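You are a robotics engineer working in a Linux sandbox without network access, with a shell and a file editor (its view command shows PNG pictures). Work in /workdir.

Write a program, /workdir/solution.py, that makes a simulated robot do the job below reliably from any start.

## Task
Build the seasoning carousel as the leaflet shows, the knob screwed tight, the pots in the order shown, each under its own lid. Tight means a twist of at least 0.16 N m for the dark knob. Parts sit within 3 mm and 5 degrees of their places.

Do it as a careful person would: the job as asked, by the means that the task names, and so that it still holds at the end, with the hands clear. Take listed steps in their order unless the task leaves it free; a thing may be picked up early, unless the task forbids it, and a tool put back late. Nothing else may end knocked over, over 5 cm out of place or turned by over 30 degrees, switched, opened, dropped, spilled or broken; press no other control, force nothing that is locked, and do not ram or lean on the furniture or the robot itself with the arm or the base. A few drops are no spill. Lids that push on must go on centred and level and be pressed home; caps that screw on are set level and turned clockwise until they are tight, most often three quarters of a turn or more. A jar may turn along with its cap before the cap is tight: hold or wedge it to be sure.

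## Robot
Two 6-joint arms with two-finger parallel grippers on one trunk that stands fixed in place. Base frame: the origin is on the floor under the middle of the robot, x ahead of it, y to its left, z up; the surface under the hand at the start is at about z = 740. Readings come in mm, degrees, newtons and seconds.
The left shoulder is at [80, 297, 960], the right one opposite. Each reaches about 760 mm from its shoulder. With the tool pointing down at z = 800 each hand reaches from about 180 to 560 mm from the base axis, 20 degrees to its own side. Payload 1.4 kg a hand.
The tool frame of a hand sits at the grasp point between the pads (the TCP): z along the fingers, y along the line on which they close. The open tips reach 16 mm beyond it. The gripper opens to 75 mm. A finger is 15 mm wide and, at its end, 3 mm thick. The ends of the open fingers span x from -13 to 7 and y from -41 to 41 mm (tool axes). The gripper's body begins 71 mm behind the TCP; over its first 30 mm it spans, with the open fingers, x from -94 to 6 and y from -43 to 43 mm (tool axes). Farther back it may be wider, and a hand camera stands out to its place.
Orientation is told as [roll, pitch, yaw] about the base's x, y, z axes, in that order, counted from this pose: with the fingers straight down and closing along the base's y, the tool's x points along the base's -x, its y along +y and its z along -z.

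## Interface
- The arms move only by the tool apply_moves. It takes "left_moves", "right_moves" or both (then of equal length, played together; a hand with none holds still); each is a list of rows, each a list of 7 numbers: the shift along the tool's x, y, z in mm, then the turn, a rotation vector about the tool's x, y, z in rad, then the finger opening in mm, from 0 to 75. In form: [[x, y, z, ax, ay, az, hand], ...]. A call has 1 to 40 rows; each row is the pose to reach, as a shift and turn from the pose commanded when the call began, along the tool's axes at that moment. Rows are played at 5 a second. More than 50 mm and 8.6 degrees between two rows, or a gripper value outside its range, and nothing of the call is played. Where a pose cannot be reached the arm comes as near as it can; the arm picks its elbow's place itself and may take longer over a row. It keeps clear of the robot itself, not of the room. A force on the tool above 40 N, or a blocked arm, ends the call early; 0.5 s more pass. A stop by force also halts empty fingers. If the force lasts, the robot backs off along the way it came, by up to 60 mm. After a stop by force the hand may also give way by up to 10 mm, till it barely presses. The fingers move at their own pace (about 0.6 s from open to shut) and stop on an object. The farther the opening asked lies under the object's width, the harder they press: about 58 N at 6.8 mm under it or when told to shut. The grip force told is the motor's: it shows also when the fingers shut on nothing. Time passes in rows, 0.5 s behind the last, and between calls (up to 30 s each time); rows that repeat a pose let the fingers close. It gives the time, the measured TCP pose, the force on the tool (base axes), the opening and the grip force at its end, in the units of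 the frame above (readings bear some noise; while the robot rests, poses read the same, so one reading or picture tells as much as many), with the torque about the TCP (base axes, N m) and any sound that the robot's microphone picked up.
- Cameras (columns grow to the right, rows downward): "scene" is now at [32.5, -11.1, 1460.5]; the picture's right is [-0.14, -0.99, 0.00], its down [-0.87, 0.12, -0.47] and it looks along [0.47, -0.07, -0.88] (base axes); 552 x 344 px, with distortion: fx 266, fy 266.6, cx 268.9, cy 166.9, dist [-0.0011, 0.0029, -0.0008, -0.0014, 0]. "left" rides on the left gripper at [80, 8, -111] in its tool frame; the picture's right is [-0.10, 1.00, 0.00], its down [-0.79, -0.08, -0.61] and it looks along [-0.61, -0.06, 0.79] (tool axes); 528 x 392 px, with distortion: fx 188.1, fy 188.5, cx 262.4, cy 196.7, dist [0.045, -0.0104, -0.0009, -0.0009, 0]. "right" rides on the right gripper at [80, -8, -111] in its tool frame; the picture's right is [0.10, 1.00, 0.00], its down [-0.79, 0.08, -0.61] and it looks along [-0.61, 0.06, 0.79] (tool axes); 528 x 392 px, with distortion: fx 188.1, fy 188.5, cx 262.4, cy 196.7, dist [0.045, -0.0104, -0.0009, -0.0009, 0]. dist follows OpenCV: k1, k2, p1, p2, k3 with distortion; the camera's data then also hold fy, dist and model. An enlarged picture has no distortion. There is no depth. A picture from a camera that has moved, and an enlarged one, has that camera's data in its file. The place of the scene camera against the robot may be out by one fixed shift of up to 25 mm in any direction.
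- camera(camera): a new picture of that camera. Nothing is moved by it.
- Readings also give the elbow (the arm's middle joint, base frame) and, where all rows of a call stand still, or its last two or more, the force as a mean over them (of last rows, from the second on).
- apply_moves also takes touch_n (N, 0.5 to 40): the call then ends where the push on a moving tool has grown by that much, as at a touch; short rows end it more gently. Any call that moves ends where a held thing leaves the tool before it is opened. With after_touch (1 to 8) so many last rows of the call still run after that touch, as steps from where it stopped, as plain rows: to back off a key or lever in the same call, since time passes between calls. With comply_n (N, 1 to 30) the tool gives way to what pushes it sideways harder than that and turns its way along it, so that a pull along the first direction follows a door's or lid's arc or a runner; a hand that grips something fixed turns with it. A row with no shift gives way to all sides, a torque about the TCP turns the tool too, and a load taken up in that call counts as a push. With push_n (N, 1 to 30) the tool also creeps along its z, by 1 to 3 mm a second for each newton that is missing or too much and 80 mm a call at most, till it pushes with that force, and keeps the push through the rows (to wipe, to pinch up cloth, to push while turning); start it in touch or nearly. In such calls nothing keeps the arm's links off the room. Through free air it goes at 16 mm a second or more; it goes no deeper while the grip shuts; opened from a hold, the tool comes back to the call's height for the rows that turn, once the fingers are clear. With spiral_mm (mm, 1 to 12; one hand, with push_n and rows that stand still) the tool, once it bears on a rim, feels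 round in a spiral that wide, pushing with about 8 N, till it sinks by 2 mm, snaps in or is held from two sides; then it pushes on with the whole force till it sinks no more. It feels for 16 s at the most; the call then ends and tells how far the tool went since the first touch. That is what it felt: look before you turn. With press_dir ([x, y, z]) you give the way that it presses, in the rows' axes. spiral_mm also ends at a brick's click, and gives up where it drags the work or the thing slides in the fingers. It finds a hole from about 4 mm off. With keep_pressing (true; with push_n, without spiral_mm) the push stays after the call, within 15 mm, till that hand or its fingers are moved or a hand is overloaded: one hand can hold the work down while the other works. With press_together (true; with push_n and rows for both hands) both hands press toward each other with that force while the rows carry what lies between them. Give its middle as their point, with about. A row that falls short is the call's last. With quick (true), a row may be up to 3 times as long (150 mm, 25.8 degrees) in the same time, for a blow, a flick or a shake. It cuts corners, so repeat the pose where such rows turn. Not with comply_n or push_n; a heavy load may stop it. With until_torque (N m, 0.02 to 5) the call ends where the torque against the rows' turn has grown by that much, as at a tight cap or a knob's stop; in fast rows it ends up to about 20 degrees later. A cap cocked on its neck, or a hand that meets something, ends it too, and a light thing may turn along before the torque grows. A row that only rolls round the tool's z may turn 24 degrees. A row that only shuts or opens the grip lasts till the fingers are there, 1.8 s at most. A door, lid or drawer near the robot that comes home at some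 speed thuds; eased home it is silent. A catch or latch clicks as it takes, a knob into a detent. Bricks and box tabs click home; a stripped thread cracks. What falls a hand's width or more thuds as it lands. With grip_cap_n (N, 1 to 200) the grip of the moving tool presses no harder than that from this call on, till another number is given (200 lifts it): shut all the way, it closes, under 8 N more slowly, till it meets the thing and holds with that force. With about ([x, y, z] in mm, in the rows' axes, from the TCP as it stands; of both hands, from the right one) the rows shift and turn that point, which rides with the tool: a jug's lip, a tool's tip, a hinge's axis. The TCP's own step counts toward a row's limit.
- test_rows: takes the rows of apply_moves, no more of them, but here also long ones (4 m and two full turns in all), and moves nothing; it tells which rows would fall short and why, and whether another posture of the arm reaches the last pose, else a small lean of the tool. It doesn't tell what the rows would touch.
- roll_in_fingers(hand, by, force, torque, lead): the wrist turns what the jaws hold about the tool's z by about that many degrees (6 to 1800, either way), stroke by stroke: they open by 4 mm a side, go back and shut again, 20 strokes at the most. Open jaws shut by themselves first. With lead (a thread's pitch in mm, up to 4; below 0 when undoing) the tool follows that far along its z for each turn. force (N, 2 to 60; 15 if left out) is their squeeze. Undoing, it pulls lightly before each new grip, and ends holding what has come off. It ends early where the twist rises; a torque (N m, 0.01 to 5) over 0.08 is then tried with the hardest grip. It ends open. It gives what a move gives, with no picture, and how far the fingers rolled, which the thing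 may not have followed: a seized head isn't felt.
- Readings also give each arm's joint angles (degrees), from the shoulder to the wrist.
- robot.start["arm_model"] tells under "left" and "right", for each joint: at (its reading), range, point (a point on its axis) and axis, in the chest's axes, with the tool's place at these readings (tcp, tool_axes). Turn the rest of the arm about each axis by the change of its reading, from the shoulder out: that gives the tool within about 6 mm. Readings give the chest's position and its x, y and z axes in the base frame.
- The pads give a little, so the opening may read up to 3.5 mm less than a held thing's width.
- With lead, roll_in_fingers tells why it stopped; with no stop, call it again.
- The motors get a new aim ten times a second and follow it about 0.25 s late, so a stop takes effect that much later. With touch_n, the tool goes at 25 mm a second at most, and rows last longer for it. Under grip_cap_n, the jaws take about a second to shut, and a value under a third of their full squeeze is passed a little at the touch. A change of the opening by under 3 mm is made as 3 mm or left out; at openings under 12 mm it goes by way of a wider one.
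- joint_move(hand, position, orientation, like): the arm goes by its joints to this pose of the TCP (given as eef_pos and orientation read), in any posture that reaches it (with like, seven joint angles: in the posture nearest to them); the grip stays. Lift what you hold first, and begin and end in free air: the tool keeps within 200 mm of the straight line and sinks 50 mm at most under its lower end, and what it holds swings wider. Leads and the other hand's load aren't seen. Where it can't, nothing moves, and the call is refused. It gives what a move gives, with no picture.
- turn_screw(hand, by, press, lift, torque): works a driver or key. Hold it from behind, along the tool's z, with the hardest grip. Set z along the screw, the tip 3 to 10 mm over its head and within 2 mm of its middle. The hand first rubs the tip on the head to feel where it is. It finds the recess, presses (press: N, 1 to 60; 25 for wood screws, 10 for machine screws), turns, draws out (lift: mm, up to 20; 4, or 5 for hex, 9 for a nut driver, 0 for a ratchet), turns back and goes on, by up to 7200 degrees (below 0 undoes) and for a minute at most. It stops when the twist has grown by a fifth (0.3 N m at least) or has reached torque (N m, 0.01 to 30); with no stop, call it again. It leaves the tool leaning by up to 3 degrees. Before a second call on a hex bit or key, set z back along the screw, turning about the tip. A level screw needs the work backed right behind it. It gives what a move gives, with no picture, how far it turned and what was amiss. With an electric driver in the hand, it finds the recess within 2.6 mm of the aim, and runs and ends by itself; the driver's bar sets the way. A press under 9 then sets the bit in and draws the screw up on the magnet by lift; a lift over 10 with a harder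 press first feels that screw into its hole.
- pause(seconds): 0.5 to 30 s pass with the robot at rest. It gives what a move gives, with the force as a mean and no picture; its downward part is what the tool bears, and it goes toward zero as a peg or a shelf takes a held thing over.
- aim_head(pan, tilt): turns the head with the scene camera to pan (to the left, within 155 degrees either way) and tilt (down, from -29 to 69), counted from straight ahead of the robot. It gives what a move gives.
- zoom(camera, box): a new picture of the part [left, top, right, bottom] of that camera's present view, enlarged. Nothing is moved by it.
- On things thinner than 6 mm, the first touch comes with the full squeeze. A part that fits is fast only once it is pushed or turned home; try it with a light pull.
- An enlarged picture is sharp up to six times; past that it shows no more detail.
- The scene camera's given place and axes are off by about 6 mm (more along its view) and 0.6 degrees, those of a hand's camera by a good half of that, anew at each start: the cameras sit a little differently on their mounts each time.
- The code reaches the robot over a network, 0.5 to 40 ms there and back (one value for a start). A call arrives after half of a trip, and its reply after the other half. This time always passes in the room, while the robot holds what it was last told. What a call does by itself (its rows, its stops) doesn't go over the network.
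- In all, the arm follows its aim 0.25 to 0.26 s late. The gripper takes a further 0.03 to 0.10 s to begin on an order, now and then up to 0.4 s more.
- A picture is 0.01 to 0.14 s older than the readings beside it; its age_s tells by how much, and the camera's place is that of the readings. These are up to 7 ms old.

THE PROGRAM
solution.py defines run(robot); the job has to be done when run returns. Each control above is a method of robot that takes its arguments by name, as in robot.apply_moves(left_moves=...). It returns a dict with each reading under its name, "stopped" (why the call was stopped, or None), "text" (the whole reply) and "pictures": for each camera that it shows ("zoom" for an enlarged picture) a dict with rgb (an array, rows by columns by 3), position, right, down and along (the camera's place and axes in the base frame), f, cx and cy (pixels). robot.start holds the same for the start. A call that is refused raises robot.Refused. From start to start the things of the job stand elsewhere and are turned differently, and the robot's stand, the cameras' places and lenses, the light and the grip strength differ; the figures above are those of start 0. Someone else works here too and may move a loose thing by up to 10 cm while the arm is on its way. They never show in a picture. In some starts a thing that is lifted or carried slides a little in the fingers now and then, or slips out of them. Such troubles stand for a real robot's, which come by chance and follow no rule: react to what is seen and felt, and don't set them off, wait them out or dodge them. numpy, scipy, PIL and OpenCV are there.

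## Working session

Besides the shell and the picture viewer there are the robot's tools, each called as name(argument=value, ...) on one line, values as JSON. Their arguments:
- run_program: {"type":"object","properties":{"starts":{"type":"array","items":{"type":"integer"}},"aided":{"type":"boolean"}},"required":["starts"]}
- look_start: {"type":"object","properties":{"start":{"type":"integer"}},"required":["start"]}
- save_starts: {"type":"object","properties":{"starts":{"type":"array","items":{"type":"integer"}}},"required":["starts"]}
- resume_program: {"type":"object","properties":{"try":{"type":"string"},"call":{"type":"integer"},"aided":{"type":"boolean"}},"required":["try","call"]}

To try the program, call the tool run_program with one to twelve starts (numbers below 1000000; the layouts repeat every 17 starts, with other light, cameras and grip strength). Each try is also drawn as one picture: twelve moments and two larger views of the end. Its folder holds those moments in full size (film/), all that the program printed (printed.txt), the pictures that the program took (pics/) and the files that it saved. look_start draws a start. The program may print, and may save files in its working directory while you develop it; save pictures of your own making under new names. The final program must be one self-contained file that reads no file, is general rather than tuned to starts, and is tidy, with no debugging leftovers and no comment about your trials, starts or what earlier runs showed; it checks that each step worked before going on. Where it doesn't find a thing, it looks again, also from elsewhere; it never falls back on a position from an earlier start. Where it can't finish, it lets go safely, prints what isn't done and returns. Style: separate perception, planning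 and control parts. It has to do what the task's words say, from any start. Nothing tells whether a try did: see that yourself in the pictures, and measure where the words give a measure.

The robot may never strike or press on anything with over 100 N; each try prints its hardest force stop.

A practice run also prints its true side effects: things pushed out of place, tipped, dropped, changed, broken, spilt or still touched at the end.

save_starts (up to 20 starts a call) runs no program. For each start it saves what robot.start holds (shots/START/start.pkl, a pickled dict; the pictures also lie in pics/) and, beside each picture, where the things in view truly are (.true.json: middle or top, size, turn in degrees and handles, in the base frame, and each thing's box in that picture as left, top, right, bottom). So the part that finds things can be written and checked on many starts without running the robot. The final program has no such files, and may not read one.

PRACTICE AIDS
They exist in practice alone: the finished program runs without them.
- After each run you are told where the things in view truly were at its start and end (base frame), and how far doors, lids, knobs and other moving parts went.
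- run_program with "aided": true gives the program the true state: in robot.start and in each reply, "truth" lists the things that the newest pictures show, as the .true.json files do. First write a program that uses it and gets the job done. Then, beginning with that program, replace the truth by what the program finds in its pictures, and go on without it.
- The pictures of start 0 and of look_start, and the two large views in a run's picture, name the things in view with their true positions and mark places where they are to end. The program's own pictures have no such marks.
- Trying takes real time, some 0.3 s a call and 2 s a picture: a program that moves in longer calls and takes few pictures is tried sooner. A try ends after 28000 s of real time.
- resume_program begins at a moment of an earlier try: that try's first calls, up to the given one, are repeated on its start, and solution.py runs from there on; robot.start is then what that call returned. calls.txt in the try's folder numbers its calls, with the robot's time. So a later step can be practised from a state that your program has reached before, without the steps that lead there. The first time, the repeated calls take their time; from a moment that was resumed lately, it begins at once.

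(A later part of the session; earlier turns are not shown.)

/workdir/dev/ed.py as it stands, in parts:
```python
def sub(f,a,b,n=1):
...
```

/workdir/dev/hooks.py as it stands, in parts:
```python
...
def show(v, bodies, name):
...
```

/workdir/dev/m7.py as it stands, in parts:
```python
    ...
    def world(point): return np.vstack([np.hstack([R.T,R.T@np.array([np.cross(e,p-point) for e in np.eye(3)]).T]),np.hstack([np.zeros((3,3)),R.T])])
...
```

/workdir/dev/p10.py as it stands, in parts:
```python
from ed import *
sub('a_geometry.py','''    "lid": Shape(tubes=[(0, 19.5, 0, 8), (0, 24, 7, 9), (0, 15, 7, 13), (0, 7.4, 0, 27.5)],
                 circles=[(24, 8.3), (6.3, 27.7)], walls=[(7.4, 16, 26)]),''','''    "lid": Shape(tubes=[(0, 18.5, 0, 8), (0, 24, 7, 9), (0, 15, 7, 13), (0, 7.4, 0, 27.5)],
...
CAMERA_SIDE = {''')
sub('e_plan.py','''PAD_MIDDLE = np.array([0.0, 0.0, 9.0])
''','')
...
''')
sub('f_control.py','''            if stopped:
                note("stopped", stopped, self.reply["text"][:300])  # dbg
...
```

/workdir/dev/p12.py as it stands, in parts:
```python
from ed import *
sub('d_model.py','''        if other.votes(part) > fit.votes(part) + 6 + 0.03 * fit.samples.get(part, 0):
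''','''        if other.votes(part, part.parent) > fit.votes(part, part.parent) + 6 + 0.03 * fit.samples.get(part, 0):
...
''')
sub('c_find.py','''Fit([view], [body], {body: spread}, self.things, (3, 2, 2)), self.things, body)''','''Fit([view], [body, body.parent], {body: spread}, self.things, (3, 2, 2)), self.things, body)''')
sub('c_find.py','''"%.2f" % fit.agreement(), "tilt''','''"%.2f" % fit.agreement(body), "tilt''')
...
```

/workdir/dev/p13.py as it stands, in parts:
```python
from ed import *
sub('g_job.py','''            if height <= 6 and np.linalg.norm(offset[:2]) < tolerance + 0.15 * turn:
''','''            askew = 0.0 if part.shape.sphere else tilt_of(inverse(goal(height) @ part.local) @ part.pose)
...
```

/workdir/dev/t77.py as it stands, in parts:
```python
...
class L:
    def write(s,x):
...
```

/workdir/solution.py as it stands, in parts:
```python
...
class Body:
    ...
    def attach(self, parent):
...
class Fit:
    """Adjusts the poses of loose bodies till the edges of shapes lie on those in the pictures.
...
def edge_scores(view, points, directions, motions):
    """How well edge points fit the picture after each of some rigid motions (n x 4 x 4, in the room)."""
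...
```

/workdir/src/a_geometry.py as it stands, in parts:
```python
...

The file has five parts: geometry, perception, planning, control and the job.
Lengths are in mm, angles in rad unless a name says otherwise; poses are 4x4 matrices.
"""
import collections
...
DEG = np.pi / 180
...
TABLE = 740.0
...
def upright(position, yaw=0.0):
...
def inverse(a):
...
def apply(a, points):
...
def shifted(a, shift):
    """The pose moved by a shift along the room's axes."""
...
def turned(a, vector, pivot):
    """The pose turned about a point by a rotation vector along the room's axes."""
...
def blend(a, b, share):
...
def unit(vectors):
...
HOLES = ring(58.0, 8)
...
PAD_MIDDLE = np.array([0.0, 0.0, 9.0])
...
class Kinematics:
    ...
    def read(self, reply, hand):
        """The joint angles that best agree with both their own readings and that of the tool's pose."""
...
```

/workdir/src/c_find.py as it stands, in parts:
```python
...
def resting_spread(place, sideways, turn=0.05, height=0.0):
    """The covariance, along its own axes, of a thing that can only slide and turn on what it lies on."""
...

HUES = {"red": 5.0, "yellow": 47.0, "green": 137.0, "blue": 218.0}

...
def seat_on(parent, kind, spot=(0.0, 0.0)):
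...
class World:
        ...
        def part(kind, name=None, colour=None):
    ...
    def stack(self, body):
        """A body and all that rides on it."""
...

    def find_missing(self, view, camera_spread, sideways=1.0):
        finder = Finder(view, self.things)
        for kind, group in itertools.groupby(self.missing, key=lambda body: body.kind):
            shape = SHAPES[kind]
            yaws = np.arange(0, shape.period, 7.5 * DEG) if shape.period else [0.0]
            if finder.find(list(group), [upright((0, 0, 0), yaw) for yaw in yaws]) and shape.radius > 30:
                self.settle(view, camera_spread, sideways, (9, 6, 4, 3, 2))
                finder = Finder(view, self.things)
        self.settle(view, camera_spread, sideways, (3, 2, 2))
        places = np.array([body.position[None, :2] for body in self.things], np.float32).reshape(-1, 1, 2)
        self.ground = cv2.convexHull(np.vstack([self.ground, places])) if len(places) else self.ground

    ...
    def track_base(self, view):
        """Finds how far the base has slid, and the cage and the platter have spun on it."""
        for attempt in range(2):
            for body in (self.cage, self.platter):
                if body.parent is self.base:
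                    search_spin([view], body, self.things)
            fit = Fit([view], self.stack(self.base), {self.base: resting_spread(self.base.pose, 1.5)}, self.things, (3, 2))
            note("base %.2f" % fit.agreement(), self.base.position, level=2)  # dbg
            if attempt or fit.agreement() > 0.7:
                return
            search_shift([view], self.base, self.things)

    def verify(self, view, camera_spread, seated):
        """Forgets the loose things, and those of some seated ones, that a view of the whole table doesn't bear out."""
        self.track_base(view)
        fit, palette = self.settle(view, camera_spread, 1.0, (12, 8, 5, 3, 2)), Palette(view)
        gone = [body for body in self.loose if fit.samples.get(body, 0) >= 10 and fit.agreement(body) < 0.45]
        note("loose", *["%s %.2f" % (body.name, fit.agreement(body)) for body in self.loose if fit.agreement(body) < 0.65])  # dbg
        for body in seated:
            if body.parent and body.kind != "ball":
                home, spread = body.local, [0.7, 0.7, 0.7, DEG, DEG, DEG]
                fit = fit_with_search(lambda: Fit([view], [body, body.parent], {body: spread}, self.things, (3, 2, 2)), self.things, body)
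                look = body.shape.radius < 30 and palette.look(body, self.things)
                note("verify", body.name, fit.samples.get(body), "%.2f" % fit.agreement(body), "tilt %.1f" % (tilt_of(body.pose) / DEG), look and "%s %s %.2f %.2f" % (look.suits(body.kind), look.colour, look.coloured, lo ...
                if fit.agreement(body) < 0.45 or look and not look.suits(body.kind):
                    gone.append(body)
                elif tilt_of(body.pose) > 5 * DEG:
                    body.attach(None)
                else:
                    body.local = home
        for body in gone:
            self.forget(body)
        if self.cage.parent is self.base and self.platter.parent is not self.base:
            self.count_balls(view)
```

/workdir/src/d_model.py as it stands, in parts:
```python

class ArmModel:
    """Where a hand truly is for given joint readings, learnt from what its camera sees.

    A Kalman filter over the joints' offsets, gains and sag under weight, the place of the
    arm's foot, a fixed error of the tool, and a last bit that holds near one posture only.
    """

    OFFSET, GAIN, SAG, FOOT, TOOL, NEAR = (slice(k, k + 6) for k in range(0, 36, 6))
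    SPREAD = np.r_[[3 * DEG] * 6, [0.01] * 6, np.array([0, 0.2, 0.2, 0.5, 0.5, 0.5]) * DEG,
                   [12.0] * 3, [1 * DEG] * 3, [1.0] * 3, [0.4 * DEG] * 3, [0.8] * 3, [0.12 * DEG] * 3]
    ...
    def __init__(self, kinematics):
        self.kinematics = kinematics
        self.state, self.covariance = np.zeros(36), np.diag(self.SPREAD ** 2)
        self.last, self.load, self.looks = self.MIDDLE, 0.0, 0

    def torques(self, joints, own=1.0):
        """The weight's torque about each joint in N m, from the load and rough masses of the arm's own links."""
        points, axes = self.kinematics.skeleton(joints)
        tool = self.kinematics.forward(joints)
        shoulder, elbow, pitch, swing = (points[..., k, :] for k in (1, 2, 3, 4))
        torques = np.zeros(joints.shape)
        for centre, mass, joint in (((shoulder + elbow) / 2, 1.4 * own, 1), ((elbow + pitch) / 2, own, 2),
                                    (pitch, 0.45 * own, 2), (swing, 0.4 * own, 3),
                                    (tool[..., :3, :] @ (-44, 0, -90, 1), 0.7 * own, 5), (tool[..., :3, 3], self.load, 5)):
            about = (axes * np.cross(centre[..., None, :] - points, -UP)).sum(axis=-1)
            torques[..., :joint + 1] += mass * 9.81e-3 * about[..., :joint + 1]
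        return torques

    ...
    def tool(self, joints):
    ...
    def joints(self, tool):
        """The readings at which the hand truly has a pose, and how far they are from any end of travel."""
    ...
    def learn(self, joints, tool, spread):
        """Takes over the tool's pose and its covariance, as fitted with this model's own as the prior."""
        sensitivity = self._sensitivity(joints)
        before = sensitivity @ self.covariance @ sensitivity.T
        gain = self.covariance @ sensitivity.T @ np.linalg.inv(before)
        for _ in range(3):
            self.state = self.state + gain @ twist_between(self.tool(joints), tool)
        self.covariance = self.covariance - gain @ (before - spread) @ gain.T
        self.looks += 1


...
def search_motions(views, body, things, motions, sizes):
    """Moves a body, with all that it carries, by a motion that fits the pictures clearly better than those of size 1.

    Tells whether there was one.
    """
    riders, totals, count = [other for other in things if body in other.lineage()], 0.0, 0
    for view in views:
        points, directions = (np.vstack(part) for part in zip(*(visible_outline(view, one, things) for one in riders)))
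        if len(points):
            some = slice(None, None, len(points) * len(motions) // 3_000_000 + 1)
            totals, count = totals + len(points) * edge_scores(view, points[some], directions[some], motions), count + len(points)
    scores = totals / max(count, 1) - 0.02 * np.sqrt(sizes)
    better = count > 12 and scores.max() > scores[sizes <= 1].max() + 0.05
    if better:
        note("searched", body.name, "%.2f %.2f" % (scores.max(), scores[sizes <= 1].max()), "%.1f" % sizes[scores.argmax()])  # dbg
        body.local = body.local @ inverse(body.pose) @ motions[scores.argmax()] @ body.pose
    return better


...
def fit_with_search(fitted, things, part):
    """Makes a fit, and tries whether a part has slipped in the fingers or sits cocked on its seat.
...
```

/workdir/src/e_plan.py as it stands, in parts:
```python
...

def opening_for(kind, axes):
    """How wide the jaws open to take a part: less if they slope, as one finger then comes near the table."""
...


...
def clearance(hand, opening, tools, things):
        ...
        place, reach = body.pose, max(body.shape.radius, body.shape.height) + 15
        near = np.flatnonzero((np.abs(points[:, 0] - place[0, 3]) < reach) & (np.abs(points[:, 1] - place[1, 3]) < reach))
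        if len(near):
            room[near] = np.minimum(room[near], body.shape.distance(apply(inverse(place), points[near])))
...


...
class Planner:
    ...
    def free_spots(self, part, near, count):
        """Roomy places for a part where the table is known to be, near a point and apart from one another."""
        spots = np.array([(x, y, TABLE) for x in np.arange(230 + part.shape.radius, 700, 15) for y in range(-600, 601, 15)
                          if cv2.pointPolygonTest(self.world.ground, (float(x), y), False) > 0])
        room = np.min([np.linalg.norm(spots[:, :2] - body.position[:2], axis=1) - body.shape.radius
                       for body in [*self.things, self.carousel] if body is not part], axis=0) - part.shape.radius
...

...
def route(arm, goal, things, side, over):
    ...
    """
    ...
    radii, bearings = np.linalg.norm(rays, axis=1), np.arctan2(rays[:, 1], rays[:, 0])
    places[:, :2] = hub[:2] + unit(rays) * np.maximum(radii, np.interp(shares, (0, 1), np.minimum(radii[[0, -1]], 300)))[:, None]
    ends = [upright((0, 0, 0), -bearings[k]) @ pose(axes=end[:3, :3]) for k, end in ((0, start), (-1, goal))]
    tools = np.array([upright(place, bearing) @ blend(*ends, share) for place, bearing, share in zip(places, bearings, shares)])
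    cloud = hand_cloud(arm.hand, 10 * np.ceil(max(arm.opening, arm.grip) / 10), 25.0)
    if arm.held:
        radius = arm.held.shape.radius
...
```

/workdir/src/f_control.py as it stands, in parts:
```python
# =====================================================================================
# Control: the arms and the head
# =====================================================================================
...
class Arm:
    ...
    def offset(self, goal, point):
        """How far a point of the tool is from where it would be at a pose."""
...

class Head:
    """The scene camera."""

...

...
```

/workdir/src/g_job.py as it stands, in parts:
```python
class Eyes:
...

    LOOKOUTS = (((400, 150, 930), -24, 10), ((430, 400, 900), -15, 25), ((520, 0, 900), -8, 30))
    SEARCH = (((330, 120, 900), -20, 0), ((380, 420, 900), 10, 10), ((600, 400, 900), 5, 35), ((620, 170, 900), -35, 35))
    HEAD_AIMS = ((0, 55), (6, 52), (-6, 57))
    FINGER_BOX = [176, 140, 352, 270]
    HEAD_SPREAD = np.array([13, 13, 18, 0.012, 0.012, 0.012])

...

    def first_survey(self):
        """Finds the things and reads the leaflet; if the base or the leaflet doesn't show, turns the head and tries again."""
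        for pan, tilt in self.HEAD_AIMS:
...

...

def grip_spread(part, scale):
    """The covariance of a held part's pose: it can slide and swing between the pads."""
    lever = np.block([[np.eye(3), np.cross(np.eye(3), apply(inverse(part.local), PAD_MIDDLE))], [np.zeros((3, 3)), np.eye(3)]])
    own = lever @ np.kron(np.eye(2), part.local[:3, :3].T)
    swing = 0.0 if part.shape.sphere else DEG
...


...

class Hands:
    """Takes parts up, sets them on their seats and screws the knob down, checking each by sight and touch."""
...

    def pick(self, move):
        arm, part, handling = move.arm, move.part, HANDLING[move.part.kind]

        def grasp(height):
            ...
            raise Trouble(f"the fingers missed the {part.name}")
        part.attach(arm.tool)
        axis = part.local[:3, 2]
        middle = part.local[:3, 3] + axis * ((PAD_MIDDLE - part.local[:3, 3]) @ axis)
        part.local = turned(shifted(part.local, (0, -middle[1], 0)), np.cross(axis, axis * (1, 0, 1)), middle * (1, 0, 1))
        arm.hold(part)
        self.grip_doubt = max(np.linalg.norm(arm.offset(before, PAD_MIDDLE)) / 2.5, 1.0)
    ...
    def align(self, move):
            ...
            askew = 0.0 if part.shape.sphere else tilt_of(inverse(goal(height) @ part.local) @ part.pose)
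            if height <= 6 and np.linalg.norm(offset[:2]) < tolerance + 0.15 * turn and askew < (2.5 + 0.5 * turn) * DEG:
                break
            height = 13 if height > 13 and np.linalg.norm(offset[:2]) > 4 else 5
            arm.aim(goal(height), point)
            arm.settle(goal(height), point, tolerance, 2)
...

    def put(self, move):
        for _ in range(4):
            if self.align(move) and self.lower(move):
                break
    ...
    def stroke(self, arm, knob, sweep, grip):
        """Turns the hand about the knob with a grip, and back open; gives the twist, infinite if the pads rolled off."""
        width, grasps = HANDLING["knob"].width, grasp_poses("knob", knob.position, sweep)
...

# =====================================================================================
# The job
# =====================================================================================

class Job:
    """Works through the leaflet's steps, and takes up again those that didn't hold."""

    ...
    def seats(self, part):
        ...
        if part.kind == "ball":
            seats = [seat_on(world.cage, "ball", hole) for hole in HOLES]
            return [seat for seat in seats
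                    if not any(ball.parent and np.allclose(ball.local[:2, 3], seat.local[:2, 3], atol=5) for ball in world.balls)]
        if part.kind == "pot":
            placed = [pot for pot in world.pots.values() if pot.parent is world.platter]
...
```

View /workdir/start0/pics/000_scene.png

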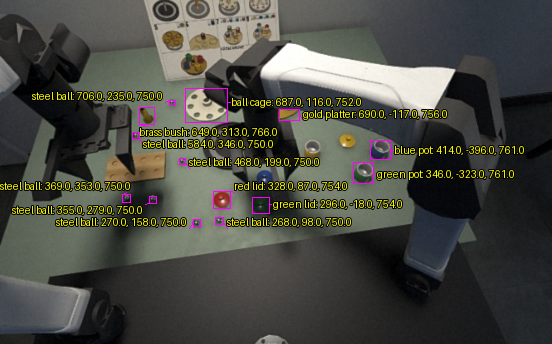

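```bash
cd /workdir/dev; cat > p14.py <<'E'
from ed import *
sub('a_geometry.py','''The file has five parts: geometry, perception, planning, control and the job.
Lengths are in mm, angles in rad unless a name says otherwise; poses are 4x4 matrices.
''','''The parts of this file, in order:
  Geometry     rigid motions, the shapes of the parts and the hand, and the arms' kinematics
  Perception   finds the parts, reads the leaflet and learns where the hands truly are, all from edges in pictures
  Planning     chooses hands, grasps, stops and routes
  Control      moves the arms, sends the cameras where they are needed, and handles the parts
  The job      goes through the leaflet's steps, checks them, and takes up again what didn't hold

Lengths are in mm and angles in rad unless a name says otherwise; poses are 4x4 matrices.
''')
sub('c_find.py','''            fit = Fit([view], self.stack(self.base), {self.base: resting_spread(self.base.pose, 1.5)}, self.things, (3, 2))
''','''            loose = {self.base: resting_spread(self.base.pose, 1.5)}
            fit = Fit([view], self.stack(self.base), loose, self.things, (3, 2))
''')
sub('c_find.py','''                home, spread = body.local, [0.7, 0.7, 0.7, DEG, DEG, DEG]
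                fit = fit_with_search(lambda: Fit([view], [body, body.parent], {body: spread}, self.things, (3, 2, 2)), self.things, body)
''','''                home, loose = body.local, {body: [0.7, 0.7, 0.7, DEG, DEG, DEG]}
                fitted = functools.partial(Fit, [view], [body, body.parent], loose, self.things, (3, 2, 2))
                fit = fit_with_search(fitted, self.things, body)
''')
sub('c_find.py','''    def find_missing(self, view, camera_spread, sideways=1.0):
''','''    def find_missing(self, view, camera_spread, sideways=1.0):
        """Looks for the missing things, the large ones first, as these set the camera right."""
''')
sub('d_model.py','''        shoulder, elbow, pitch, swing = (points[..., k, :] for k in (1, 2, 3, 4))
        torques = np.zeros(joints.shape)
        for centre, mass, joint in (((shoulder + elbow) / 2, 1.4 * own, 1), ((elbow + pitch) / 2, own, 2),
                                    (pitch, 0.45 * own, 2), (swing, 0.4 * own, 3),
                                    (tool[..., :3, :] @ (-44, 0, -90, 1), 0.7 * own, 5), (tool[..., :3, 3], self.load, 5)):
''','''        shoulder, elbow, pitch, swing = (points[..., k, :] for k in (1, 2, 3, 4))
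        gripper, pads = tool[..., :3, :] @ (-44, 0, -90, 1), tool[..., :3, 3]
        torques = np.zeros(joints.shape)
        for centre, mass, joint in (((shoulder + elbow) / 2, 1.4 * own, 1), ((elbow + pitch) / 2, own, 2),
                                    (pitch, 0.45 * own, 2), (swing, 0.4 * own, 3),
                                    (gripper, 0.7 * own, 5), (pads, self.load, 5)):
''')
sub('d_model.py','self.last, self.load, self.looks = self.MIDDLE, 0.0, 0','self.last, self.load = self.MIDDLE, 0.0')
sub('d_model.py','        self.looks += 1\n','')
sub('d_model.py','''            totals, count = totals + len(points) * edge_scores(view, points[some], directions[some], motions), count + len(points)
''','''            totals = totals + len(points) * edge_scores(view, points[some], directions[some], motions)
            count += len(points)
''')
sub('e_plan.py','''        near = np.flatnonzero((np.abs(points[:, 0] - place[0, 3]) < reach) & (np.abs(points[:, 1] - place[1, 3]) < reach))
''','''        x, y = place[:2, 3]
        near = np.flatnonzero((np.abs(points[:, 0] - x) < reach) & (np.abs(points[:, 1] - y) < reach))
''')
sub('e_plan.py','''        spots = np.array([(x, y, TABLE) for x in np.arange(230 + part.shape.radius, 700, 15) for y in range(-600, 601, 15)
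                          if cv2.pointPolygonTest(self.world.ground, (float(x), y), False) > 0])
''','''        grid = itertools.product(np.arange(230.0 + part.shape.radius, 700, 15), np.arange(-600.0, 601, 15))
        spots = np.array([(*spot, TABLE) for spot in grid if cv2.pointPolygonTest(self.world.ground, spot, False) > 0])
''')
sub('e_plan.py','''    places[:, :2] = hub[:2] + unit(rays) * np.maximum(radii, np.interp(shares, (0, 1), np.minimum(radii[[0, -1]], 300)))[:, None]
''','''    nearest = np.interp(shares, (0, 1), np.minimum(radii[[0, -1]], 300))
    places[:, :2] = hub[:2] + unit(rays) * np.maximum(radii, nearest)[:, None]
''')
sub('e_plan.py','''    tools = np.array([upright(place, bearing) @ blend(*ends, share) for place, bearing, share in zip(places, bearings, shares)])
''','''    tools = np.array([upright(place, bearing) @ blend(*ends, share)
                      for place, bearing, share in zip(places, bearings, shares)])
''')
sub('g_job.py','''    SEARCH = (((330, 120, 900), -20, 0), ((380, 420, 900), 10, 10), ((600, 400, 900), 5, 35), ((620, 170, 900), -35, 35))
''','''    SEARCH = (((330, 120, 900), -20, 0), ((380, 420, 900), 10, 10),
              ((600, 400, 900), 5, 35), ((620, 170, 900), -35, 35))
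''')
sub('g_job.py','''    LOOKOUTS = (''','''    # Poses of the left hand (mirrored for the right one): its place, and its azimuth and lean in degrees.
    LOOKOUTS = (''')
sub('g_job.py','''"""Finds the things and reads the leaflet; if the base or the leaflet doesn't show, turns the head and tries again."""''',
'''"""Finds the things and reads the leaflet; turns the head and tries again if that or the base doesn't show."""''')
sub('g_job.py','''    lever = np.block([[np.eye(3), np.cross(np.eye(3), apply(inverse(part.local), PAD_MIDDLE))], [np.zeros((3, 3)), np.eye(3)]])
''','''    pads = apply(inverse(part.local), PAD_MIDDLE)
    lever = np.block([[np.eye(3), np.cross(np.eye(3), pads)], [np.zeros((3, 3)), np.eye(3)]])
''')
sub('g_job.py','''        part.attach(arm.tool)
        axis = part.local[:3, 2]
        middle = part.local[:3, 3] + axis * ((PAD_MIDDLE - part.local[:3, 3]) @ axis)
        part.local = turned(shifted(part.local, (0, -middle[1], 0)), np.cross(axis, axis * (1, 0, 1)), middle * (1, 0, 1))
''','''        part.attach(arm.tool)
        part.local = between_pads(part.local)
''')
sub('e_plan.py','''def opening_for(''','''def between_pads(place):
    """A part's pose in the tool's frame once the jaws have centred it and set it square to them."""
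    axis = place[:3, 2]
    middle = place[:3, 3] + axis * ((PAD_MIDDLE - place[:3, 3]) @ axis)
    return turned(shifted(place, (0, -middle[1], 0)), np.cross(axis, axis * (1, 0, 1)), middle * (1, 0, 1))


def opening_for(''')
sub('g_job.py','''            if height <= 6 and np.linalg.norm(offset[:2]) < tolerance + 0.15 * turn and askew < (2.5 + 0.5 * turn) * DEG:
                break
            height = 13 if height > 13 and np.linalg.norm(offset[:2]) > 4 else 5
''','''            aside = np.linalg.norm(offset[:2])
            if height <= 6 and aside < tolerance + 0.15 * turn and askew < (2.5 + 0.5 * turn) * DEG:
                break
            height = 13 if height > 13 and aside > 4 else 5
''')
sub('g_job.py','''"""Turns the hand about the knob with a grip, and back open; gives the twist, infinite if the pads rolled off."""''',
'''"""Turns the knob by one sweep and goes back open; gives the twist, infinite if the pads rolled off."""''')
sub('g_job.py','''            seats = [seat_on(world.cage, "ball", hole) for hole in HOLES]
            return [seat for seat in seats
                    if not any(ball.parent and np.allclose(ball.local[:2, 3], seat.local[:2, 3], atol=5) for ball in world.balls)]
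''','''            taken = [ball.local[:2, 3] for ball in world.balls if ball.parent]
            return [seat_on(world.cage, "ball", hole) for hole in HOLES
                    if not any(np.allclose(spot, hole, atol=5) for spot in taken)]
''')
sub('g_job.py','''    def pick(self, move):
''','''    def pick(self, move):
        """Comes down on a part, looking and correcting on the way, and shuts the fingers till they hold it."""
''')
sub('g_job.py','''    def put(self, move):
''','''    def put(self, move):
        """Sets a held part on its seat; one that meets a rim is lifted and aimed again."""
''')
# sections
sub('f_control.py','# Control: the arms and the head','# Control: the arms')
sub('f_control.py','''class Head:
''','''# =====================================================================================
# Control: looking about with the head and the hands
# =====================================================================================

class Head:
''')
s=open('/workdir/src/g_job.py').read()
i=s.index('def grip_spread');j=s.index('class Hands:')
block=s[i:j]
s=s[:i]+'''# =====================================================================================
# Control: handling the parts
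# =====================================================================================

'''+s[j:]
open('/workdir/src/g_job.py','w').write(s)
sub('c_find.py','HUES = {"red"',block+'HUES = {"red"')
sub('d_model.py','''class ArmModel:
''','''# =====================================================================================
# Perception: where the hands truly are, and things that have slipped, spun or been pushed
# =====================================================================================

class ArmModel:
''')
E
python p14.py; cd ..; python build.py final; awk 'length>120{print FILENAME": "FNR": "length}' solution.py; grep -n 'looks' dev/*.py | head -3; grep -n 'dbg\|note(\|DEV\|show(\|dump(' solution.py; grep -n '#' solution.py | grep -v '====' 
```

```text
2273 lines
dev/p14.py:39:sub('d_model.py','self.last, self.load, self.looks = self.MIDDLE, 0.0, 0','self.last, self.load = self.MIDDLE, 0.0')
dev/p14.py:40:sub('d_model.py','        self.looks += 1\n','')
dev/t70.py:16:open('/tmp/looks.bin','wb').write(pack(out))
21:# Geometry: rigid motions and the shapes of the parts and of the hand
264:# One finger, as (x, distance from its pad, z) along the tool's axes: its corners, and the edges that its camera sees.
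390:# Perception: pictures, edge fitting, finding the parts and reading the leaflet
744:GLINT = 1.22  # a steel ball's glint outshines the ball by more than this
856:THREAD = 7.7  # how far over its seat the knob rests before it is screwed down
977:# Perception: where the hands truly are, and things that have slipped, spun or been pushed
1196:# Planning: which hand takes a part, how it holds it, and by which way it goes
1199:# width between the pads; height of the fingertips over the part's foot, as a rule and for a hand that leans far out;
1200:# height over its seat at which it enters; how far off its middle may be there; and its mass in kg
1211:PLATFORM = (182.0, 470.0, 853.0)  # the front, half width and top of the space that the robot's own body takes
1212:FLOOR = TABLE + 34  # a hand on its way stays over small things that may have been moved since they were seen
1213:MIDDLE = np.array([380.0, 0.0, TABLE])  # both hands reach this well
1215:DIP = 9 * DEG  # a lid goes in with its far edge dipped
1216:SHORT = {"lid": 2.5, "knob": 1.8}  # how far short of its seat a part begins to go in: a soft arm gives way outward
1220:# A ball may also be taken with the hand rolled, which lifts the camera off the table and reaches farther.
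1223:# A hand, the tool's axes with which it picks the part and those with which it sets it down, and where.
1512:# Control: the arms
1758:# Control: looking about with the head and the hands
1799:    # Poses of the left hand (mirrored for the right one): its place, and its azimuth and lean in degrees.
1901:# Control: handling the parts
1907:    TIGHT = 0.25  # N m beyond the joints' friction
1908:    SCREW_GRIP = 36.0  # N; the pads slip on the knob at about 0.35 N m
2114:# The job
```

run_program(starts=[130,131,132,133,134,135,136,137,138,139,142,143])

```text
start 130: the program ran to its end; ended at 1071 s after 739 calls; force stops 0; side effects: none; picture: runs/040_start130/film.png
truly, at the start (base frame, mm): brass bush middle [729.0, 12.0, 766.0], turned 60.0 degrees; ball cage middle [690.0, 148.0, 752.0], turned 100.0 degrees; steel ball middle [573.0, 115.0, 750.0], turned 82.0 degrees; steel ball middle [484.0, 148.0, 750.0], turned -96.0 degrees; steel ball middle [295.0, 254.0, 750.0], turned 92.0 degrees; steel ball middle [642.0, 290.0, 750.0], turned -72.0 degrees; steel ball middle [328.0, 57.0, 750.0], turned 105.0 degrees; steel ball middle [586.0, 441.0, 750.0], turned -150.0 degrees; steel ball middle [538.0, 444.0, 750.0], turned 62.0 degrees; steel ball middle [345.0, 177.0, 750.0], turned -78.0 degrees; gold platter middle [685.0, -150.0, 756.0], turned -90.0 degrees; red pot middle [512.0, -348.0, 761.0], turned -149.0 degrees; red lid middle [420.0, -392.0, 754.0], turned -7.0 degrees; green pot middle [295.0, -65.0, 761.0], turned -59.0 degrees; green lid middle [516.0, -135.0, 754.0], turned 149.0 degrees; blue pot middle [685.0, -335.0, 761.0], turned 59.0 degrees
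truly, at the end (base frame, mm): gold platter middle [505.0, 0.0, 788.0], turned -93.0 degrees; red pot middle [457.0, -43.0, 799.0], turned -110.0 degrees; red lid middle [457.0, -43.0, 827.0], turned 42.0 degrees; green pot middle [462.0, 49.0, 799.0], turned -27.0 degrees; green lid middle [463.0, 50.0, 827.0], turned 169.0 degrees; blue pot middle [556.0, 44.0, 799.0], turned 98.0 degrees; blue lid middle [556.0, 44.0, 827.0], turned -75.0 degrees; yellow pot middle [550.0, -48.0, 799.0], turned -104.0 degrees; yellow lid middle [550.0, -49.0, 827.0], turned -3.0 degrees; dark knob middle [505.0, 0.0, 824.0], turned 149.0 degrees
The carousel is built.

start 131: the program ran to its end; ended at 1077 s after 745 calls; force stops 0; side effects: none; picture: runs/040_start131/film.png
truly, at the start (base frame, mm): brass bush middle [478.0, 130.0, 766.0], turned -51.0 degrees; ball cage middle [700.0, 163.0, 752.0], turned -77.0 degrees; steel ball middle [461.0, 453.0, 750.0], turned -35.0 degrees; steel ball middle [542.0, 313.0, 750.0], turned -151.0 degrees; steel ball middle [547.0, 153.0, 750.0], turned 105.0 degrees; steel ball middle [419.0, -132.0, 750.0], turned -17.0 degrees; steel ball middle [632.0, 282.0, 750.0], turned 159.0 degrees; steel ball middle [553.0, 471.0, 750.0], turned -49.0 degrees; steel ball middle [373.0, 143.0, 750.0], turned 11.0 degrees; steel ball middle [584.0, 286.0, 750.0], turned -90.0 degrees; gold platter middle [688.0, -144.0, 756.0], turned -90.0 degrees; red pot middle [396.0, -287.0, 761.0], turned 170.0 degrees; red lid middle [689.0, -395.0, 754.0], turned 61.0 degrees; green pot middle [300.0, -33.0, 761.0], turned 64.0 degrees; green lid middle [254.0, -341.0, 754.0], turned 14.0 degrees; blue pot middle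 [293.0, -199.0, 761.0], turned -86.0 degrees
truly, at the end (base frame, mm): brass bush middle [505.0, 0.0, 778.0], turned -61.0 degrees; gold platter middle [505.0, 1.0, 788.0], turned -91.0 degrees; red pot middle [551.0, -46.0, 799.0], turned -154.0 degrees; red lid middle [550.0, -46.0, 827.0], turned 100.0 degrees; green pot middle [553.0, 47.0, 799.0], turned 81.0 degrees; green lid middle [553.0, 47.0, 827.0], turned 82.0 degrees; blue pot middle [459.0, 49.0, 799.0], turned -98.0 degrees; blue lid middle [458.0, 48.0, 827.0], turned -45.0 degrees; yellow pot middle [458.0, -44.0, 799.0], turned -173.0 degrees; yellow lid middle [457.0, -44.0, 827.0], turned -62.0 degrees; dark knob middle [505.0, 0.0, 824.0], turned 66.0 degrees
The carousel is built.

start 132: the program ran to its end; ended at 199 s after 133 calls; force stops 0; side effects: none; picture: runs/040_start132/film.png
truly, at the start (base frame, mm): brass bush middle [580.0, 450.0, 766.0], turned 106.0 degrees; ball cage middle [668.0, 251.0, 752.0], turned -86.0 degrees; steel ball middle [531.0, 338.0, 750.0], turned 36.0 degrees; steel ball middle [339.0, 192.0, 750.0], turned 109.0 degrees; steel ball middle [300.0, 597.0, 750.0], turned -14.0 degrees; steel ball middle [420.0, 353.0, 750.0], turned -39.0 degrees; steel ball middle [495.0, 294.0, 750.0], turned -158.0 degrees; steel ball middle [359.0, 456.0, 750.0], turned 37.0 degrees; gold platter middle [668.0, -5.0, 756.0], turned 89.0 degrees; red pot middle [511.0, -292.0, 761.0], turned 140.0 degrees; red lid middle [364.0, 83.0, 754.0], turned -40.0 degrees; green pot middle [480.0, -171.0, 761.0], turned -105.0 degrees; green lid middle [564.0, -191.0, 754.0], turned -156.0 degrees; blue pot middle [399.0, -96.0, 761.0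], turned 76.0 degrees; blue lid middle [350.0, -2.0, 754.0], turned 160.0 degrees; yellow pot middle [652.0, -183.0, 761.0], turned -9.0 degrees
truly, at the end (base frame, mm): brass bush middle [554.0, 504.0, 753.0], turned 7.0 degrees; ball cage middle [668.0, 251.0, 752.0], turned -86.0 degrees; steel ball middle [629.0, 573.0, 750.0], turned 31.0 degrees; steel ball middle [531.0, 338.0, 750.0], turned 36.0 degrees; steel ball middle [339.0, 192.0, 750.0], turned 109.0 degrees; steel ball middle [611.0, 527.0, 750.0], turned -29.0 degrees; steel ball middle [300.0, 597.0, 750.0], turned -14.0 degrees; steel ball middle [420.0, 353.0, 750.0], turned -39.0 degrees; steel ball middle [495.0, 294.0, 750.0], turned -158.0 degrees; steel ball middle [359.0, 456.0, 750.0], turned 37.0 degrees; gold platter middle [668.0, -5.0, 756.0], turned 89.0 degrees; red pot middle [511.0, -292.0, 761.0], turned 140.0 degrees; red lid middle [364.0, 83.0, 754.0], turned -40.0 degrees; green pot middle [480.0, -171.0, 761.0], turned -105.0 degrees; green lid middle [564.0, -191.0, 754.0], turned -156.0 degrees; blue pot middle [399.0, -96.0, 761.0], turned 76.0 degrees
Gave up: the bush isn't to be seen. Not done: bush, cage, ball 1, ball 2, ball 3, ball 4, ball 5, ball 6, ball 7, ball 8, platter, knob, red pot, green pot, yellow pot, blue pot, red lid, green lid, yellow lid, blue lid, tightening the knob.

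start 133: the program ran to its end; ended at 1021 s after 707 calls; force stops 0; side effects: none; picture: runs/040_start133/film.png
truly, at the start (base frame, mm): brass bush middle [689.0, -75.0, 766.0], turned -156.0 degrees; ball cage middle [709.0, 55.0, 752.0], turned 172.0 degrees; steel ball middle [408.0, 42.0, 750.0], turned -104.0 degrees; steel ball middle [347.0, -41.0, 750.0], turned 172.0 degrees; steel ball middle [336.0, -152.0, 750.0], turned 45.0 degrees; steel ball middle [368.0, 170.0, 750.0], turned -51.0 degrees; steel ball middle [604.0, 239.0, 750.0], turned 151.0 degrees; steel ball middle [576.0, 38.0, 750.0], turned 131.0 degrees; steel ball middle [481.0, 371.0, 750.0], turned 37.0 degrees; steel ball middle [558.0, 117.0, 750.0], turned 5.0 degrees; gold platter middle [685.0, -250.0, 756.0], turned -90.0 degrees; red pot middle [289.0, -224.0, 761.0], turned -83.0 degrees; red lid middle [512.0, -230.0, 754.0], turned -165.0 degrees; green pot middle [459.0, -429.0, 761.0], turned -31.0 degrees; green lid middle [385.0, -550.0, 754.0], turned -16.0 degrees; blue pot middle [260.0, -342.0, 761.0], turned -31.0 degrees
truly, at the end (base frame, mm): brass bush middle [505.0, -100.0, 778.0], turned -158.0 degrees; ball cage middle [504.0, -100.0, 768.0], turned 164.0 degrees; steel ball middle [476.0, -49.0, 762.0], turned -102.0 degrees; steel ball middle [454.0, -128.0, 762.0], turned 168.0 degrees; steel ball middle [448.0, -84.0, 762.0], turned -86.0 degrees; steel ball middle [560.0, -116.0, 762.0], turned 82.0 degrees; steel ball middle [533.0, -151.0, 762.0], turned 113.0 degrees; steel ball middle [520.0, -44.0, 762.0], turned -10.0 degrees; steel ball middle [555.0, -71.0, 762.0], turned -33.0 degrees; gold platter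 middle [505.0, -100.0, 788.0], turned -95.0 degrees; red pot middle [549.0, -150.0, 799.0], turned -146.0 degrees; red lid middle [549.0, -150.0, 827.0], turned 151.0 degrees; green pot middle [556.0, -56.0, 799.0], turned 5.0 degrees; green lid middle [555.0, -57.0, 827.0], turned 53.0 degrees; blue pot middle [463.0, -49.0, 799.0], turned 93.0 degrees; blue lid middle [463.0, -49.0, 827.0], turned -47.0 degrees
The carousel is built.

start 134: the program ran to its end; ended at 1109 s after 774 calls; force stops 0; side effects: none; picture: runs/040_start134/film.png
truly, at the start (base frame, mm): brass bush middle [459.0, -52.0, 766.0], turned 163.0 degrees; ball cage middle [700.0, 311.0, 752.0], turned 15.0 degrees; steel ball middle [330.0, 358.0, 750.0], turned -156.0 degrees; steel ball middle [499.0, 553.0, 750.0], turned 1.0 degrees; steel ball middle [325.0, 17.0, 750.0], turned -84.0 degrees; steel ball middle [378.0, 203.0, 750.0], turned 0.0 degrees; steel ball middle [271.0, 302.0, 750.0], turned 30.0 degrees; steel ball middle [620.0, 460.0, 750.0], turned -29.0 degrees; steel ball middle [364.0, 153.0, 750.0], turned 75.0 degrees; steel ball middle [390.0, -24.0, 750.0], turned 43.0 degrees; gold platter middle [685.0, -50.0, 756.0], turned -90.0 degrees; red pot middle [324.0, -374.0, 761.0], turned 4.0 degrees; red lid middle [640.0, 114.0, 754.0], turned 96.0 degrees; green pot middle [521.0, -54.0, 761.0], turned 101.0 degrees; green lid middle [486.0, -239.0, 754.0], turned -173.0 degrees; blue pot middle [323.0, -156.0, 761.0], turned -4.0 degrees
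truly, at the end (base frame, mm): gold platter middle [506.0, 99.0, 788.0], turned -91.0 degrees; red pot middle [552.0, 51.0, 799.0], turned 99.0 degrees; red lid middle [553.0, 50.0, 827.0], turned 83.0 degrees; green pot middle [555.0, 145.0, 799.0], turned 71.0 degrees; green lid middle [555.0, 146.0, 827.0], turned -143.0 degrees; blue pot middle [461.0, 147.0, 799.0], turned 30.0 degrees; blue lid middle [462.0, 146.0, 827.0], turned 178.0 degrees; yellow pot middle [459.0, 54.0, 799.0], turned 54.0 degrees; yellow lid middle [459.0, 54.0, 827.0], turned -142.0 degrees; dark knob middle [505.0, 100.0, 824.0], turned -153.0 degrees
The carousel is built.

start 135: the program ran to its end; ended at 1055 s after 750 calls; force stops 0; side effects: none; picture: runs/040_start135/film.png
truly, at the start (base frame, mm): brass bush middle [276.0, 605.0, 766.0], turned -66.0 degrees; ball cage middle [705.0, 424.0, 752.0], turned 96.0 degrees; steel ball middle [332.0, 281.0, 750.0], turned 57.0 degrees; steel ball middle [558.0, 407.0, 750.0], turned -16.0 degrees; steel ball middle [358.0, 339.0, 750.0], turned 70.0 degrees; steel ball middle [486.0, 347.0, 750.0], turned 14.0 degrees; steel ball middle [337.0, 131.0, 750.0], turned 154.0 degrees; steel ball middle [778.0, 243.0, 750.0], turned -45.0 degrees; steel ball middle [386.0, 158.0, 750.0], turned 179.0 degrees; gold platter middle [691.0, 67.0, 756.0], turned -91.0 degrees; red pot middle [322.0, -153.0, 761.0], turned -121.0 degrees; red lid middle [635.0, -97.0, 754.0], turned 32.0 degrees; green pot middle [389.0, 22.0, 761.0], turned -4.0 degrees; green lid middle [672.0, 231.0, 754.0], turned -165.0 degrees; blue pot middle [519.0, -188.0, 761.0], turned 94.0 degrees; blue lid middle [481.0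, 44.0, 754.0], turned 1.0 degrees
truly, at the end (base frame, mm): gold platter middle [506.0, 199.0, 788.0], turned -92.0 degrees; red pot middle [552.0, 151.0, 799.0], turned -86.0 degrees; red lid middle [552.0, 150.0, 827.0], turned 50.0 degrees; green pot middle [555.0, 244.0, 799.0], turned 22.0 degrees; green lid middle [555.0, 244.0, 827.0], turned -144.0 degrees; blue pot middle [462.0, 247.0, 799.0], turned 131.0 degrees; blue lid middle [461.0, 247.0, 827.0], turned 20.0 degrees; yellow pot middle [458.0, 155.0, 799.0], turned -38.0 degrees; yellow lid middle [459.0, 155.0, 827.0], turned 145.0 degrees; dark knob middle [505.0, 200.0, 824.0], turned -125.0 degrees; ball rack middle [465.0, 485.0, 745.0], turned -90.0 degrees
The carousel is built.

start 136: the program ran to its end; ended at 1062 s after 751 calls; force stops 0; side effects: none; picture: runs/040_start136/film.png
truly, at the start (base frame, mm): brass bush middle [649.0, 313.0, 766.0], turned 97.0 degrees; ball cage middle [687.0, 116.0, 752.0], turned -175.0 degrees; steel ball middle [270.0, 158.0, 750.0], turned -161.0 degrees; steel ball middle [683.0, 376.0, 750.0], turned -155.0 degrees; steel ball middle [584.0, 346.0, 750.0], turned 148.0 degrees; steel ball middle [468.0, 199.0, 750.0], turned 146.0 degrees; steel ball middle [268.0, 98.0, 750.0], turned 15.0 degrees; steel ball middle [355.0, 279.0, 750.0], turned -37.0 degrees; steel ball middle [706.0, 235.0, 750.0], turned -61.0 degrees; steel ball middle [369.0, 353.0, 750.0], turned 160.0 degrees; gold platter middle [690.0, -117.0, 756.0], turned -91.0 degrees; red pot middle [680.0, -305.0, 761.0], turned 14.0 degrees; red lid middle [328.0, 87.0, 754.0], turned -171.0 degrees; green pot middle [346.0, -323.0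, 761.0], turned 180.0 degrees; green lid middle [296.0, -18.0, 754.0], turned -50.0 degrees; blue pot middle [414.0, -396.0, 761.0], turned 59.0 degrees
truly, at the end (base frame, mm): gold platter middle [506.0, 50.0, 788.0], turned -93.0 degrees; red pot middle [550.0, 0.0, 799.0], turned 45.0 degrees; red lid middle [550.0, -1.0, 827.0], turned 158.0 degrees; green pot middle [555.0, 93.0, 799.0], turned 168.0 degrees; green lid middle [555.0, 93.0, 827.0], turned -9.0 degrees; blue pot middle [462.0, 99.0, 799.0], turned 108.0 degrees; blue lid middle [462.0, 99.0, 827.0], turned 12.0 degrees; yellow pot middle [457.0, 7.0, 799.0], turned -80.0 degrees; yellow lid middle [457.0, 7.0, 827.0], turned -126.0 degrees; dark knob middle [505.0, 50.0, 824.0], turned 122.0 degrees
The carousel is built.

start 137: the program ran to its end; ended at 1111 s after 729 calls; force stops 0; side effects: none; picture: runs/040_start137/film.png
truly, at the start (base frame, mm): brass bush middle [489.0, 136.0, 766.0], turned 113.0 degrees; ball cage middle [674.0, 194.0, 752.0], turned -92.0 degrees; steel ball middle [373.0, 156.0, 750.0], turned -81.0 degrees; steel ball middle [343.0, 293.0, 750.0], turned -86.0 degrees; steel ball middle [424.0, 152.0, 750.0], turned -87.0 degrees; steel ball middle [341.0, 96.0, 750.0], turned -18.0 degrees; steel ball middle [750.0, 347.0, 750.0], turned 50.0 degrees; steel ball middle [419.0, 112.0, 750.0], turned 52.0 degrees; steel ball middle [374.0, 35.0, 750.0], turned 83.0 degrees; steel ball middle [488.0, 469.0, 750.0], turned 171.0 degrees; gold platter middle [685.0, -150.0, 756.0], turned -90.0 degrees; red pot middle [311.0, -58.0, 761.0], turned -131.0 degrees; red lid middle [697.0, 29.0, 754.0], turned -44.0 degrees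; green pot middle [421.0, -132.0, 761.0], turned -13.0 degrees; green lid middle [518.0, -315.0, 754.0], turned 170.0 degrees; blue pot middle [450.0, -266.0, 761.0], turned -4.0 degrees
truly, at the end (base frame, mm): gold platter middle [505.0, 1.0, 788.0], turned -93.0 degrees; red pot middle [550.0, -49.0, 799.0], turned -147.0 degrees; red lid middle [550.0, -50.0, 827.0], turned -26.0 degrees; green pot middle [555.0, 45.0, 799.0], turned -5.0 degrees; green lid middle [556.0, 45.0, 827.0], turned -162.0 degrees; blue pot middle [461.0, 50.0, 799.0], turned 35.0 degrees; blue lid middle [462.0, 51.0, 827.0], turned -121.0 degrees; yellow pot middle [457.0, -43.0, 799.0], turned 24.0 degrees; yellow lid middle [457.0, -42.0, 827.0], turned 34.0 degrees; dark knob middle [505.0, 0.0, 824.0], turned -108.0 degrees
The carousel is built.

start 138: the program ran to its end; ended at 1122 s after 784 calls; force stops 0; side effects: none; picture: runs/040_start138/film.png
truly, at the start (base frame, mm): brass bush middle [392.0, 20.0, 766.0], turned 109.0 degrees; ball cage middle [687.0, 155.0, 752.0], turned 18.0 degrees; steel ball middle [352.0, 83.0, 750.0], turned -128.0 degrees; steel ball middle [358.0, 231.0, 750.0], turned -20.0 degrees; steel ball middle [457.0, 107.0, 750.0], turned 94.0 degrees; steel ball middle [548.0, 117.0, 750.0], turned 70.0 degrees; steel ball middle [401.0, 229.0, 750.0], turned 18.0 degrees; steel ball middle [449.0, 415.0, 750.0], turned 44.0 degrees; steel ball middle [481.0, 348.0, 750.0], turned 88.0 degrees; steel ball middle [614.0, 295.0, 750.0], turned -29.0 degrees; gold platter middle [740.0, -167.0, 756.0], turned -89.0 degrees; red pot middle [600.0, -344.0, 761.0], turned -26.0 degrees; red lid middle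 [425.0, -205.0, 754.0], turned 74.0 degrees; green pot middle [698.0, -484.0, 761.0], turned 169.0 degrees; green lid middle [546.0, -542.0, 754.0], turned -152.0 degrees; blue pot middle [340.0, -307.0, 761.0], turned 3.0 degrees
truly, at the end (base frame, mm): brass bush middle [555.0, -50.0, 778.0], turned 101.0 degrees; gold platter middle [555.0, -51.0, 788.0], turned -95.0 degrees; red pot middle [598.0, -101.0, 799.0], turned 20.0 degrees; red lid middle [597.0, -101.0, 827.0], turned 84.0 degrees; green pot middle [607.0, -8.0, 799.0], turned -146.0 degrees; green lid middle [606.0, -8.0, 827.0], turned -132.0 degrees; blue pot middle [513.0, 1.0, 799.0], turned -1.0 degrees; blue lid middle [512.0, 0.0, 827.0], turned -24.0 degrees; yellow pot middle [505.0, -92.0, 799.0], turned 174.0 degrees; yellow lid middle [505.0, -91.0, 827.0], turned 86.0 degrees; dark knob middle [555.0, -50.0, 824.0], turned -149.0 degrees
The carousel is built.

start 139: the program ran to its end; ended at 1011 s after 705 calls; force stops 0; side effects: none; picture: runs/040_start139/film.png
truly, at the start (base frame, mm): brass bush middle [634.0, 84.0, 766.0], turned 19.0 degrees; ball cage middle [685.0, -40.0, 752.0], turned 3.0 degrees; steel ball middle [403.0, 343.0, 750.0], turned -145.0 degrees; steel ball middle [605.0, 200.0, 750.0], turned -113.0 degrees; steel ball middle [357.0, 223.0, 750.0], turned 147.0 degrees; steel ball middle [702.0, 95.0, 750.0], turned 48.0 degrees; steel ball middle [305.0, 297.0, 750.0], turned -1.0 degrees; steel ball middle [421.0, 52.0, 750.0], turned -52.0 degrees; steel ball middle [550.0, 124.0, 750.0], turned -58.0 degrees; steel ball middle [473.0, 50.0, 750.0], turned 60.0 degrees; gold platter middle [685.0, -250.0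, 756.0], turned -90.0 degrees; red pot middle [606.0, -408.0, 761.0], turned 88.0 degrees; red lid middle [334.0, -81.0, 754.0], turned -50.0 degrees; green pot middle [538.0, -452.0, 761.0], turned -79.0 degrees; green lid middle [363.0, -302.0, 754.0], turned 14.0 degrees; blue pot middle [742.0, -451.0, 761.0], turned 55.0 degrees
truly, at the end (base frame, mm): brass bush middle [505.0, -100.0, 778.0], turned 0.0 degrees; gold platter middle [506.0, -100.0, 788.0], turned -89.0 degrees; red pot middle [554.0, -146.0, 799.0], turned 97.0 degrees; red lid middle [554.0, -146.0, 827.0], turned -72.0 degrees; green pot middle [552.0, -52.0, 799.0], turned -31.0 degrees; green lid middle [552.0, -51.0, 827.0], turned 4.0 degrees; blue pot middle [459.0, -53.0, 799.0], turned 104.0 degrees; blue lid middle [459.0, -53.0, 827.0], turned 132.0 degrees; yellow pot middle [460.0, -147.0, 799.0], turned 149.0 degrees; yellow lid middle [460.0, -147.0, 827.0], turned 150.0 degrees; dark knob middle [505.0, -100.0, 824.0], turned -62.0 degrees
The carousel is built.

start 142: the program ran to its end; ended at 1037 s after 706 calls; force stops 0; side effects: none; picture: runs/040_start142/film.png
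truly, at the start (base frame, mm): brass bush middle [346.0, -181.0, 766.0], turned 19.0 degrees; ball cage middle [674.0, -15.0, 752.0], turned -96.0 degrees; steel ball middle [733.0, 113.0, 750.0], turned 116.0 degrees; steel ball middle [450.0, -79.0, 750.0], turned 95.0 degrees; steel ball middle [559.0, 111.0, 750.0], turned -56.0 degrees; steel ball middle [313.0, 34.0, 750.0], turned 12.0 degrees; steel ball middle [561.0, 36.0, 750.0], turned 28.0 degrees; steel ball middle [519.0, 215.0, 750.0], turned 62.0 degrees; steel ball middle [570.0, 159.0, 750.0], turned 9.0 degrees; steel ball middle [534.0, -49.0, 750.0], turned -152.0 degrees; gold platter middle [687.0, -335.0, 756.0], turned -90.0 degrees; red pot middle [244.0, -589.0, 761.0], turned -101.0 degrees; red lid middle [484.0, -660.0, 754.0], turned 2.0 degrees; green pot middle [307.0, -105.0, 761.0], turned 6.0 degrees; green lid middle [352.0, -279.0, 754.0], turned 37.0 degrees; blue pot middle [273.0, -469.0, 761.0], turned -163.0 degrees
truly, at the end (base frame, mm): ball cage middle [505.0, -199.0, 768.0], turned -116.0 degrees; steel ball middle [557.0, -225.0, 762.0], turned 80.0 degrees; steel ball middle [486.0, -144.0, 762.0], turned 103.0 degrees; gold platter middle [506.0, -200.0, 788.0], turned -95.0 degrees; red pot middle [548.0, -251.0, 799.0], turned -60.0 degrees; red lid middle [549.0, -251.0, 827.0], turned 40.0 degrees; green pot middle [557.0, -158.0, 799.0], turned -42.0 degrees; green lid middle [558.0, -158.0, 827.0], turned 21.0 degrees; blue pot middle [464.0, -150.0, 799.0], turned -65.0 degrees; blue lid middle [464.0, -150.0, 827.0], turned -164.0 degrees; yellow pot middle [455.0, -241.0, 799.0], turned 105.0 degrees; yellow lid middle [456.0, -240.0, 827.0],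 turned -127.0 degrees; dark knob middle [505.0, -200.0, 824.0], turned 55.0 degrees
The carousel is built.

start 143: the program ran to its end; ended at 1114 s after 774 calls; force stops 0; side effects: none; picture: runs/040_start143/film.png
truly, at the start (base frame, mm): brass bush middle [272.0, -105.0, 766.0], turned 92.0 degrees; ball cage middle [699.0, 86.0, 752.0], turned 174.0 degrees; steel ball middle [610.0, 205.0, 750.0], turned -132.0 degrees; steel ball middle [481.0, 216.0, 750.0], turned -163.0 degrees; steel ball middle [646.0, -255.0, 750.0], turned -178.0 degrees; steel ball middle [305.0, 173.0, 750.0], turned 164.0 degrees; steel ball middle [303.0, 32.0, 750.0], turned 149.0 degrees; steel ball middle [403.0, -65.0, 750.0], turned 153.0 degrees; steel ball middle [353.0, 235.0, 750.0], turned 60.0 degrees; steel ball middle [332.0, 81.0, 750.0], turned -8.0 degrees; gold platter middle [639.0, -432.0, 756.0], turned 172.0 degrees; red pot middle [550.0, -615.0, 761.0], turned 52.0 degrees; red lid middle [638.0, -58.0, 754.0], turned -36.0 degrees; green pot middle [319.0, -169.0, 761.0], turned 36.0 degrees; green lid middle [733.0, -142.0, 754.0], turned -71.0 degrees; blue pot middle [382.0, -338.0, 761.0], turned -54.0 degrees
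truly, at the end (base frame, mm): steel ball middle [557.0, -176.0, 762.0], turned 145.0 degrees; gold platter middle [505.0, -199.0, 788.0], turned 180.0 degrees; red pot middle [552.0, -247.0, 799.0], turned 70.0 degrees; red lid middle [552.0, -246.0, 827.0], turned -57.0 degrees; green pot middle [552.0, -152.0, 799.0], turned 15.0 degrees; green lid middle [552.0, -152.0, 827.0], turned -88.0 degrees; blue pot middle [459.0, -153.0, 799.0], turned -17.0 degrees; blue lid middle [458.0, -153.0, 827.0], turned 68.0 degrees; yellow pot middle [459.0, -245.0, 799.0], turned -118.0 degrees; yellow lid middle [459.0, -245.0, 827.0], turned 23.0 degrees; dark knob middle [505.0, -200.0, 824.0], turned 70.0 degrees
The carousel is built.
```

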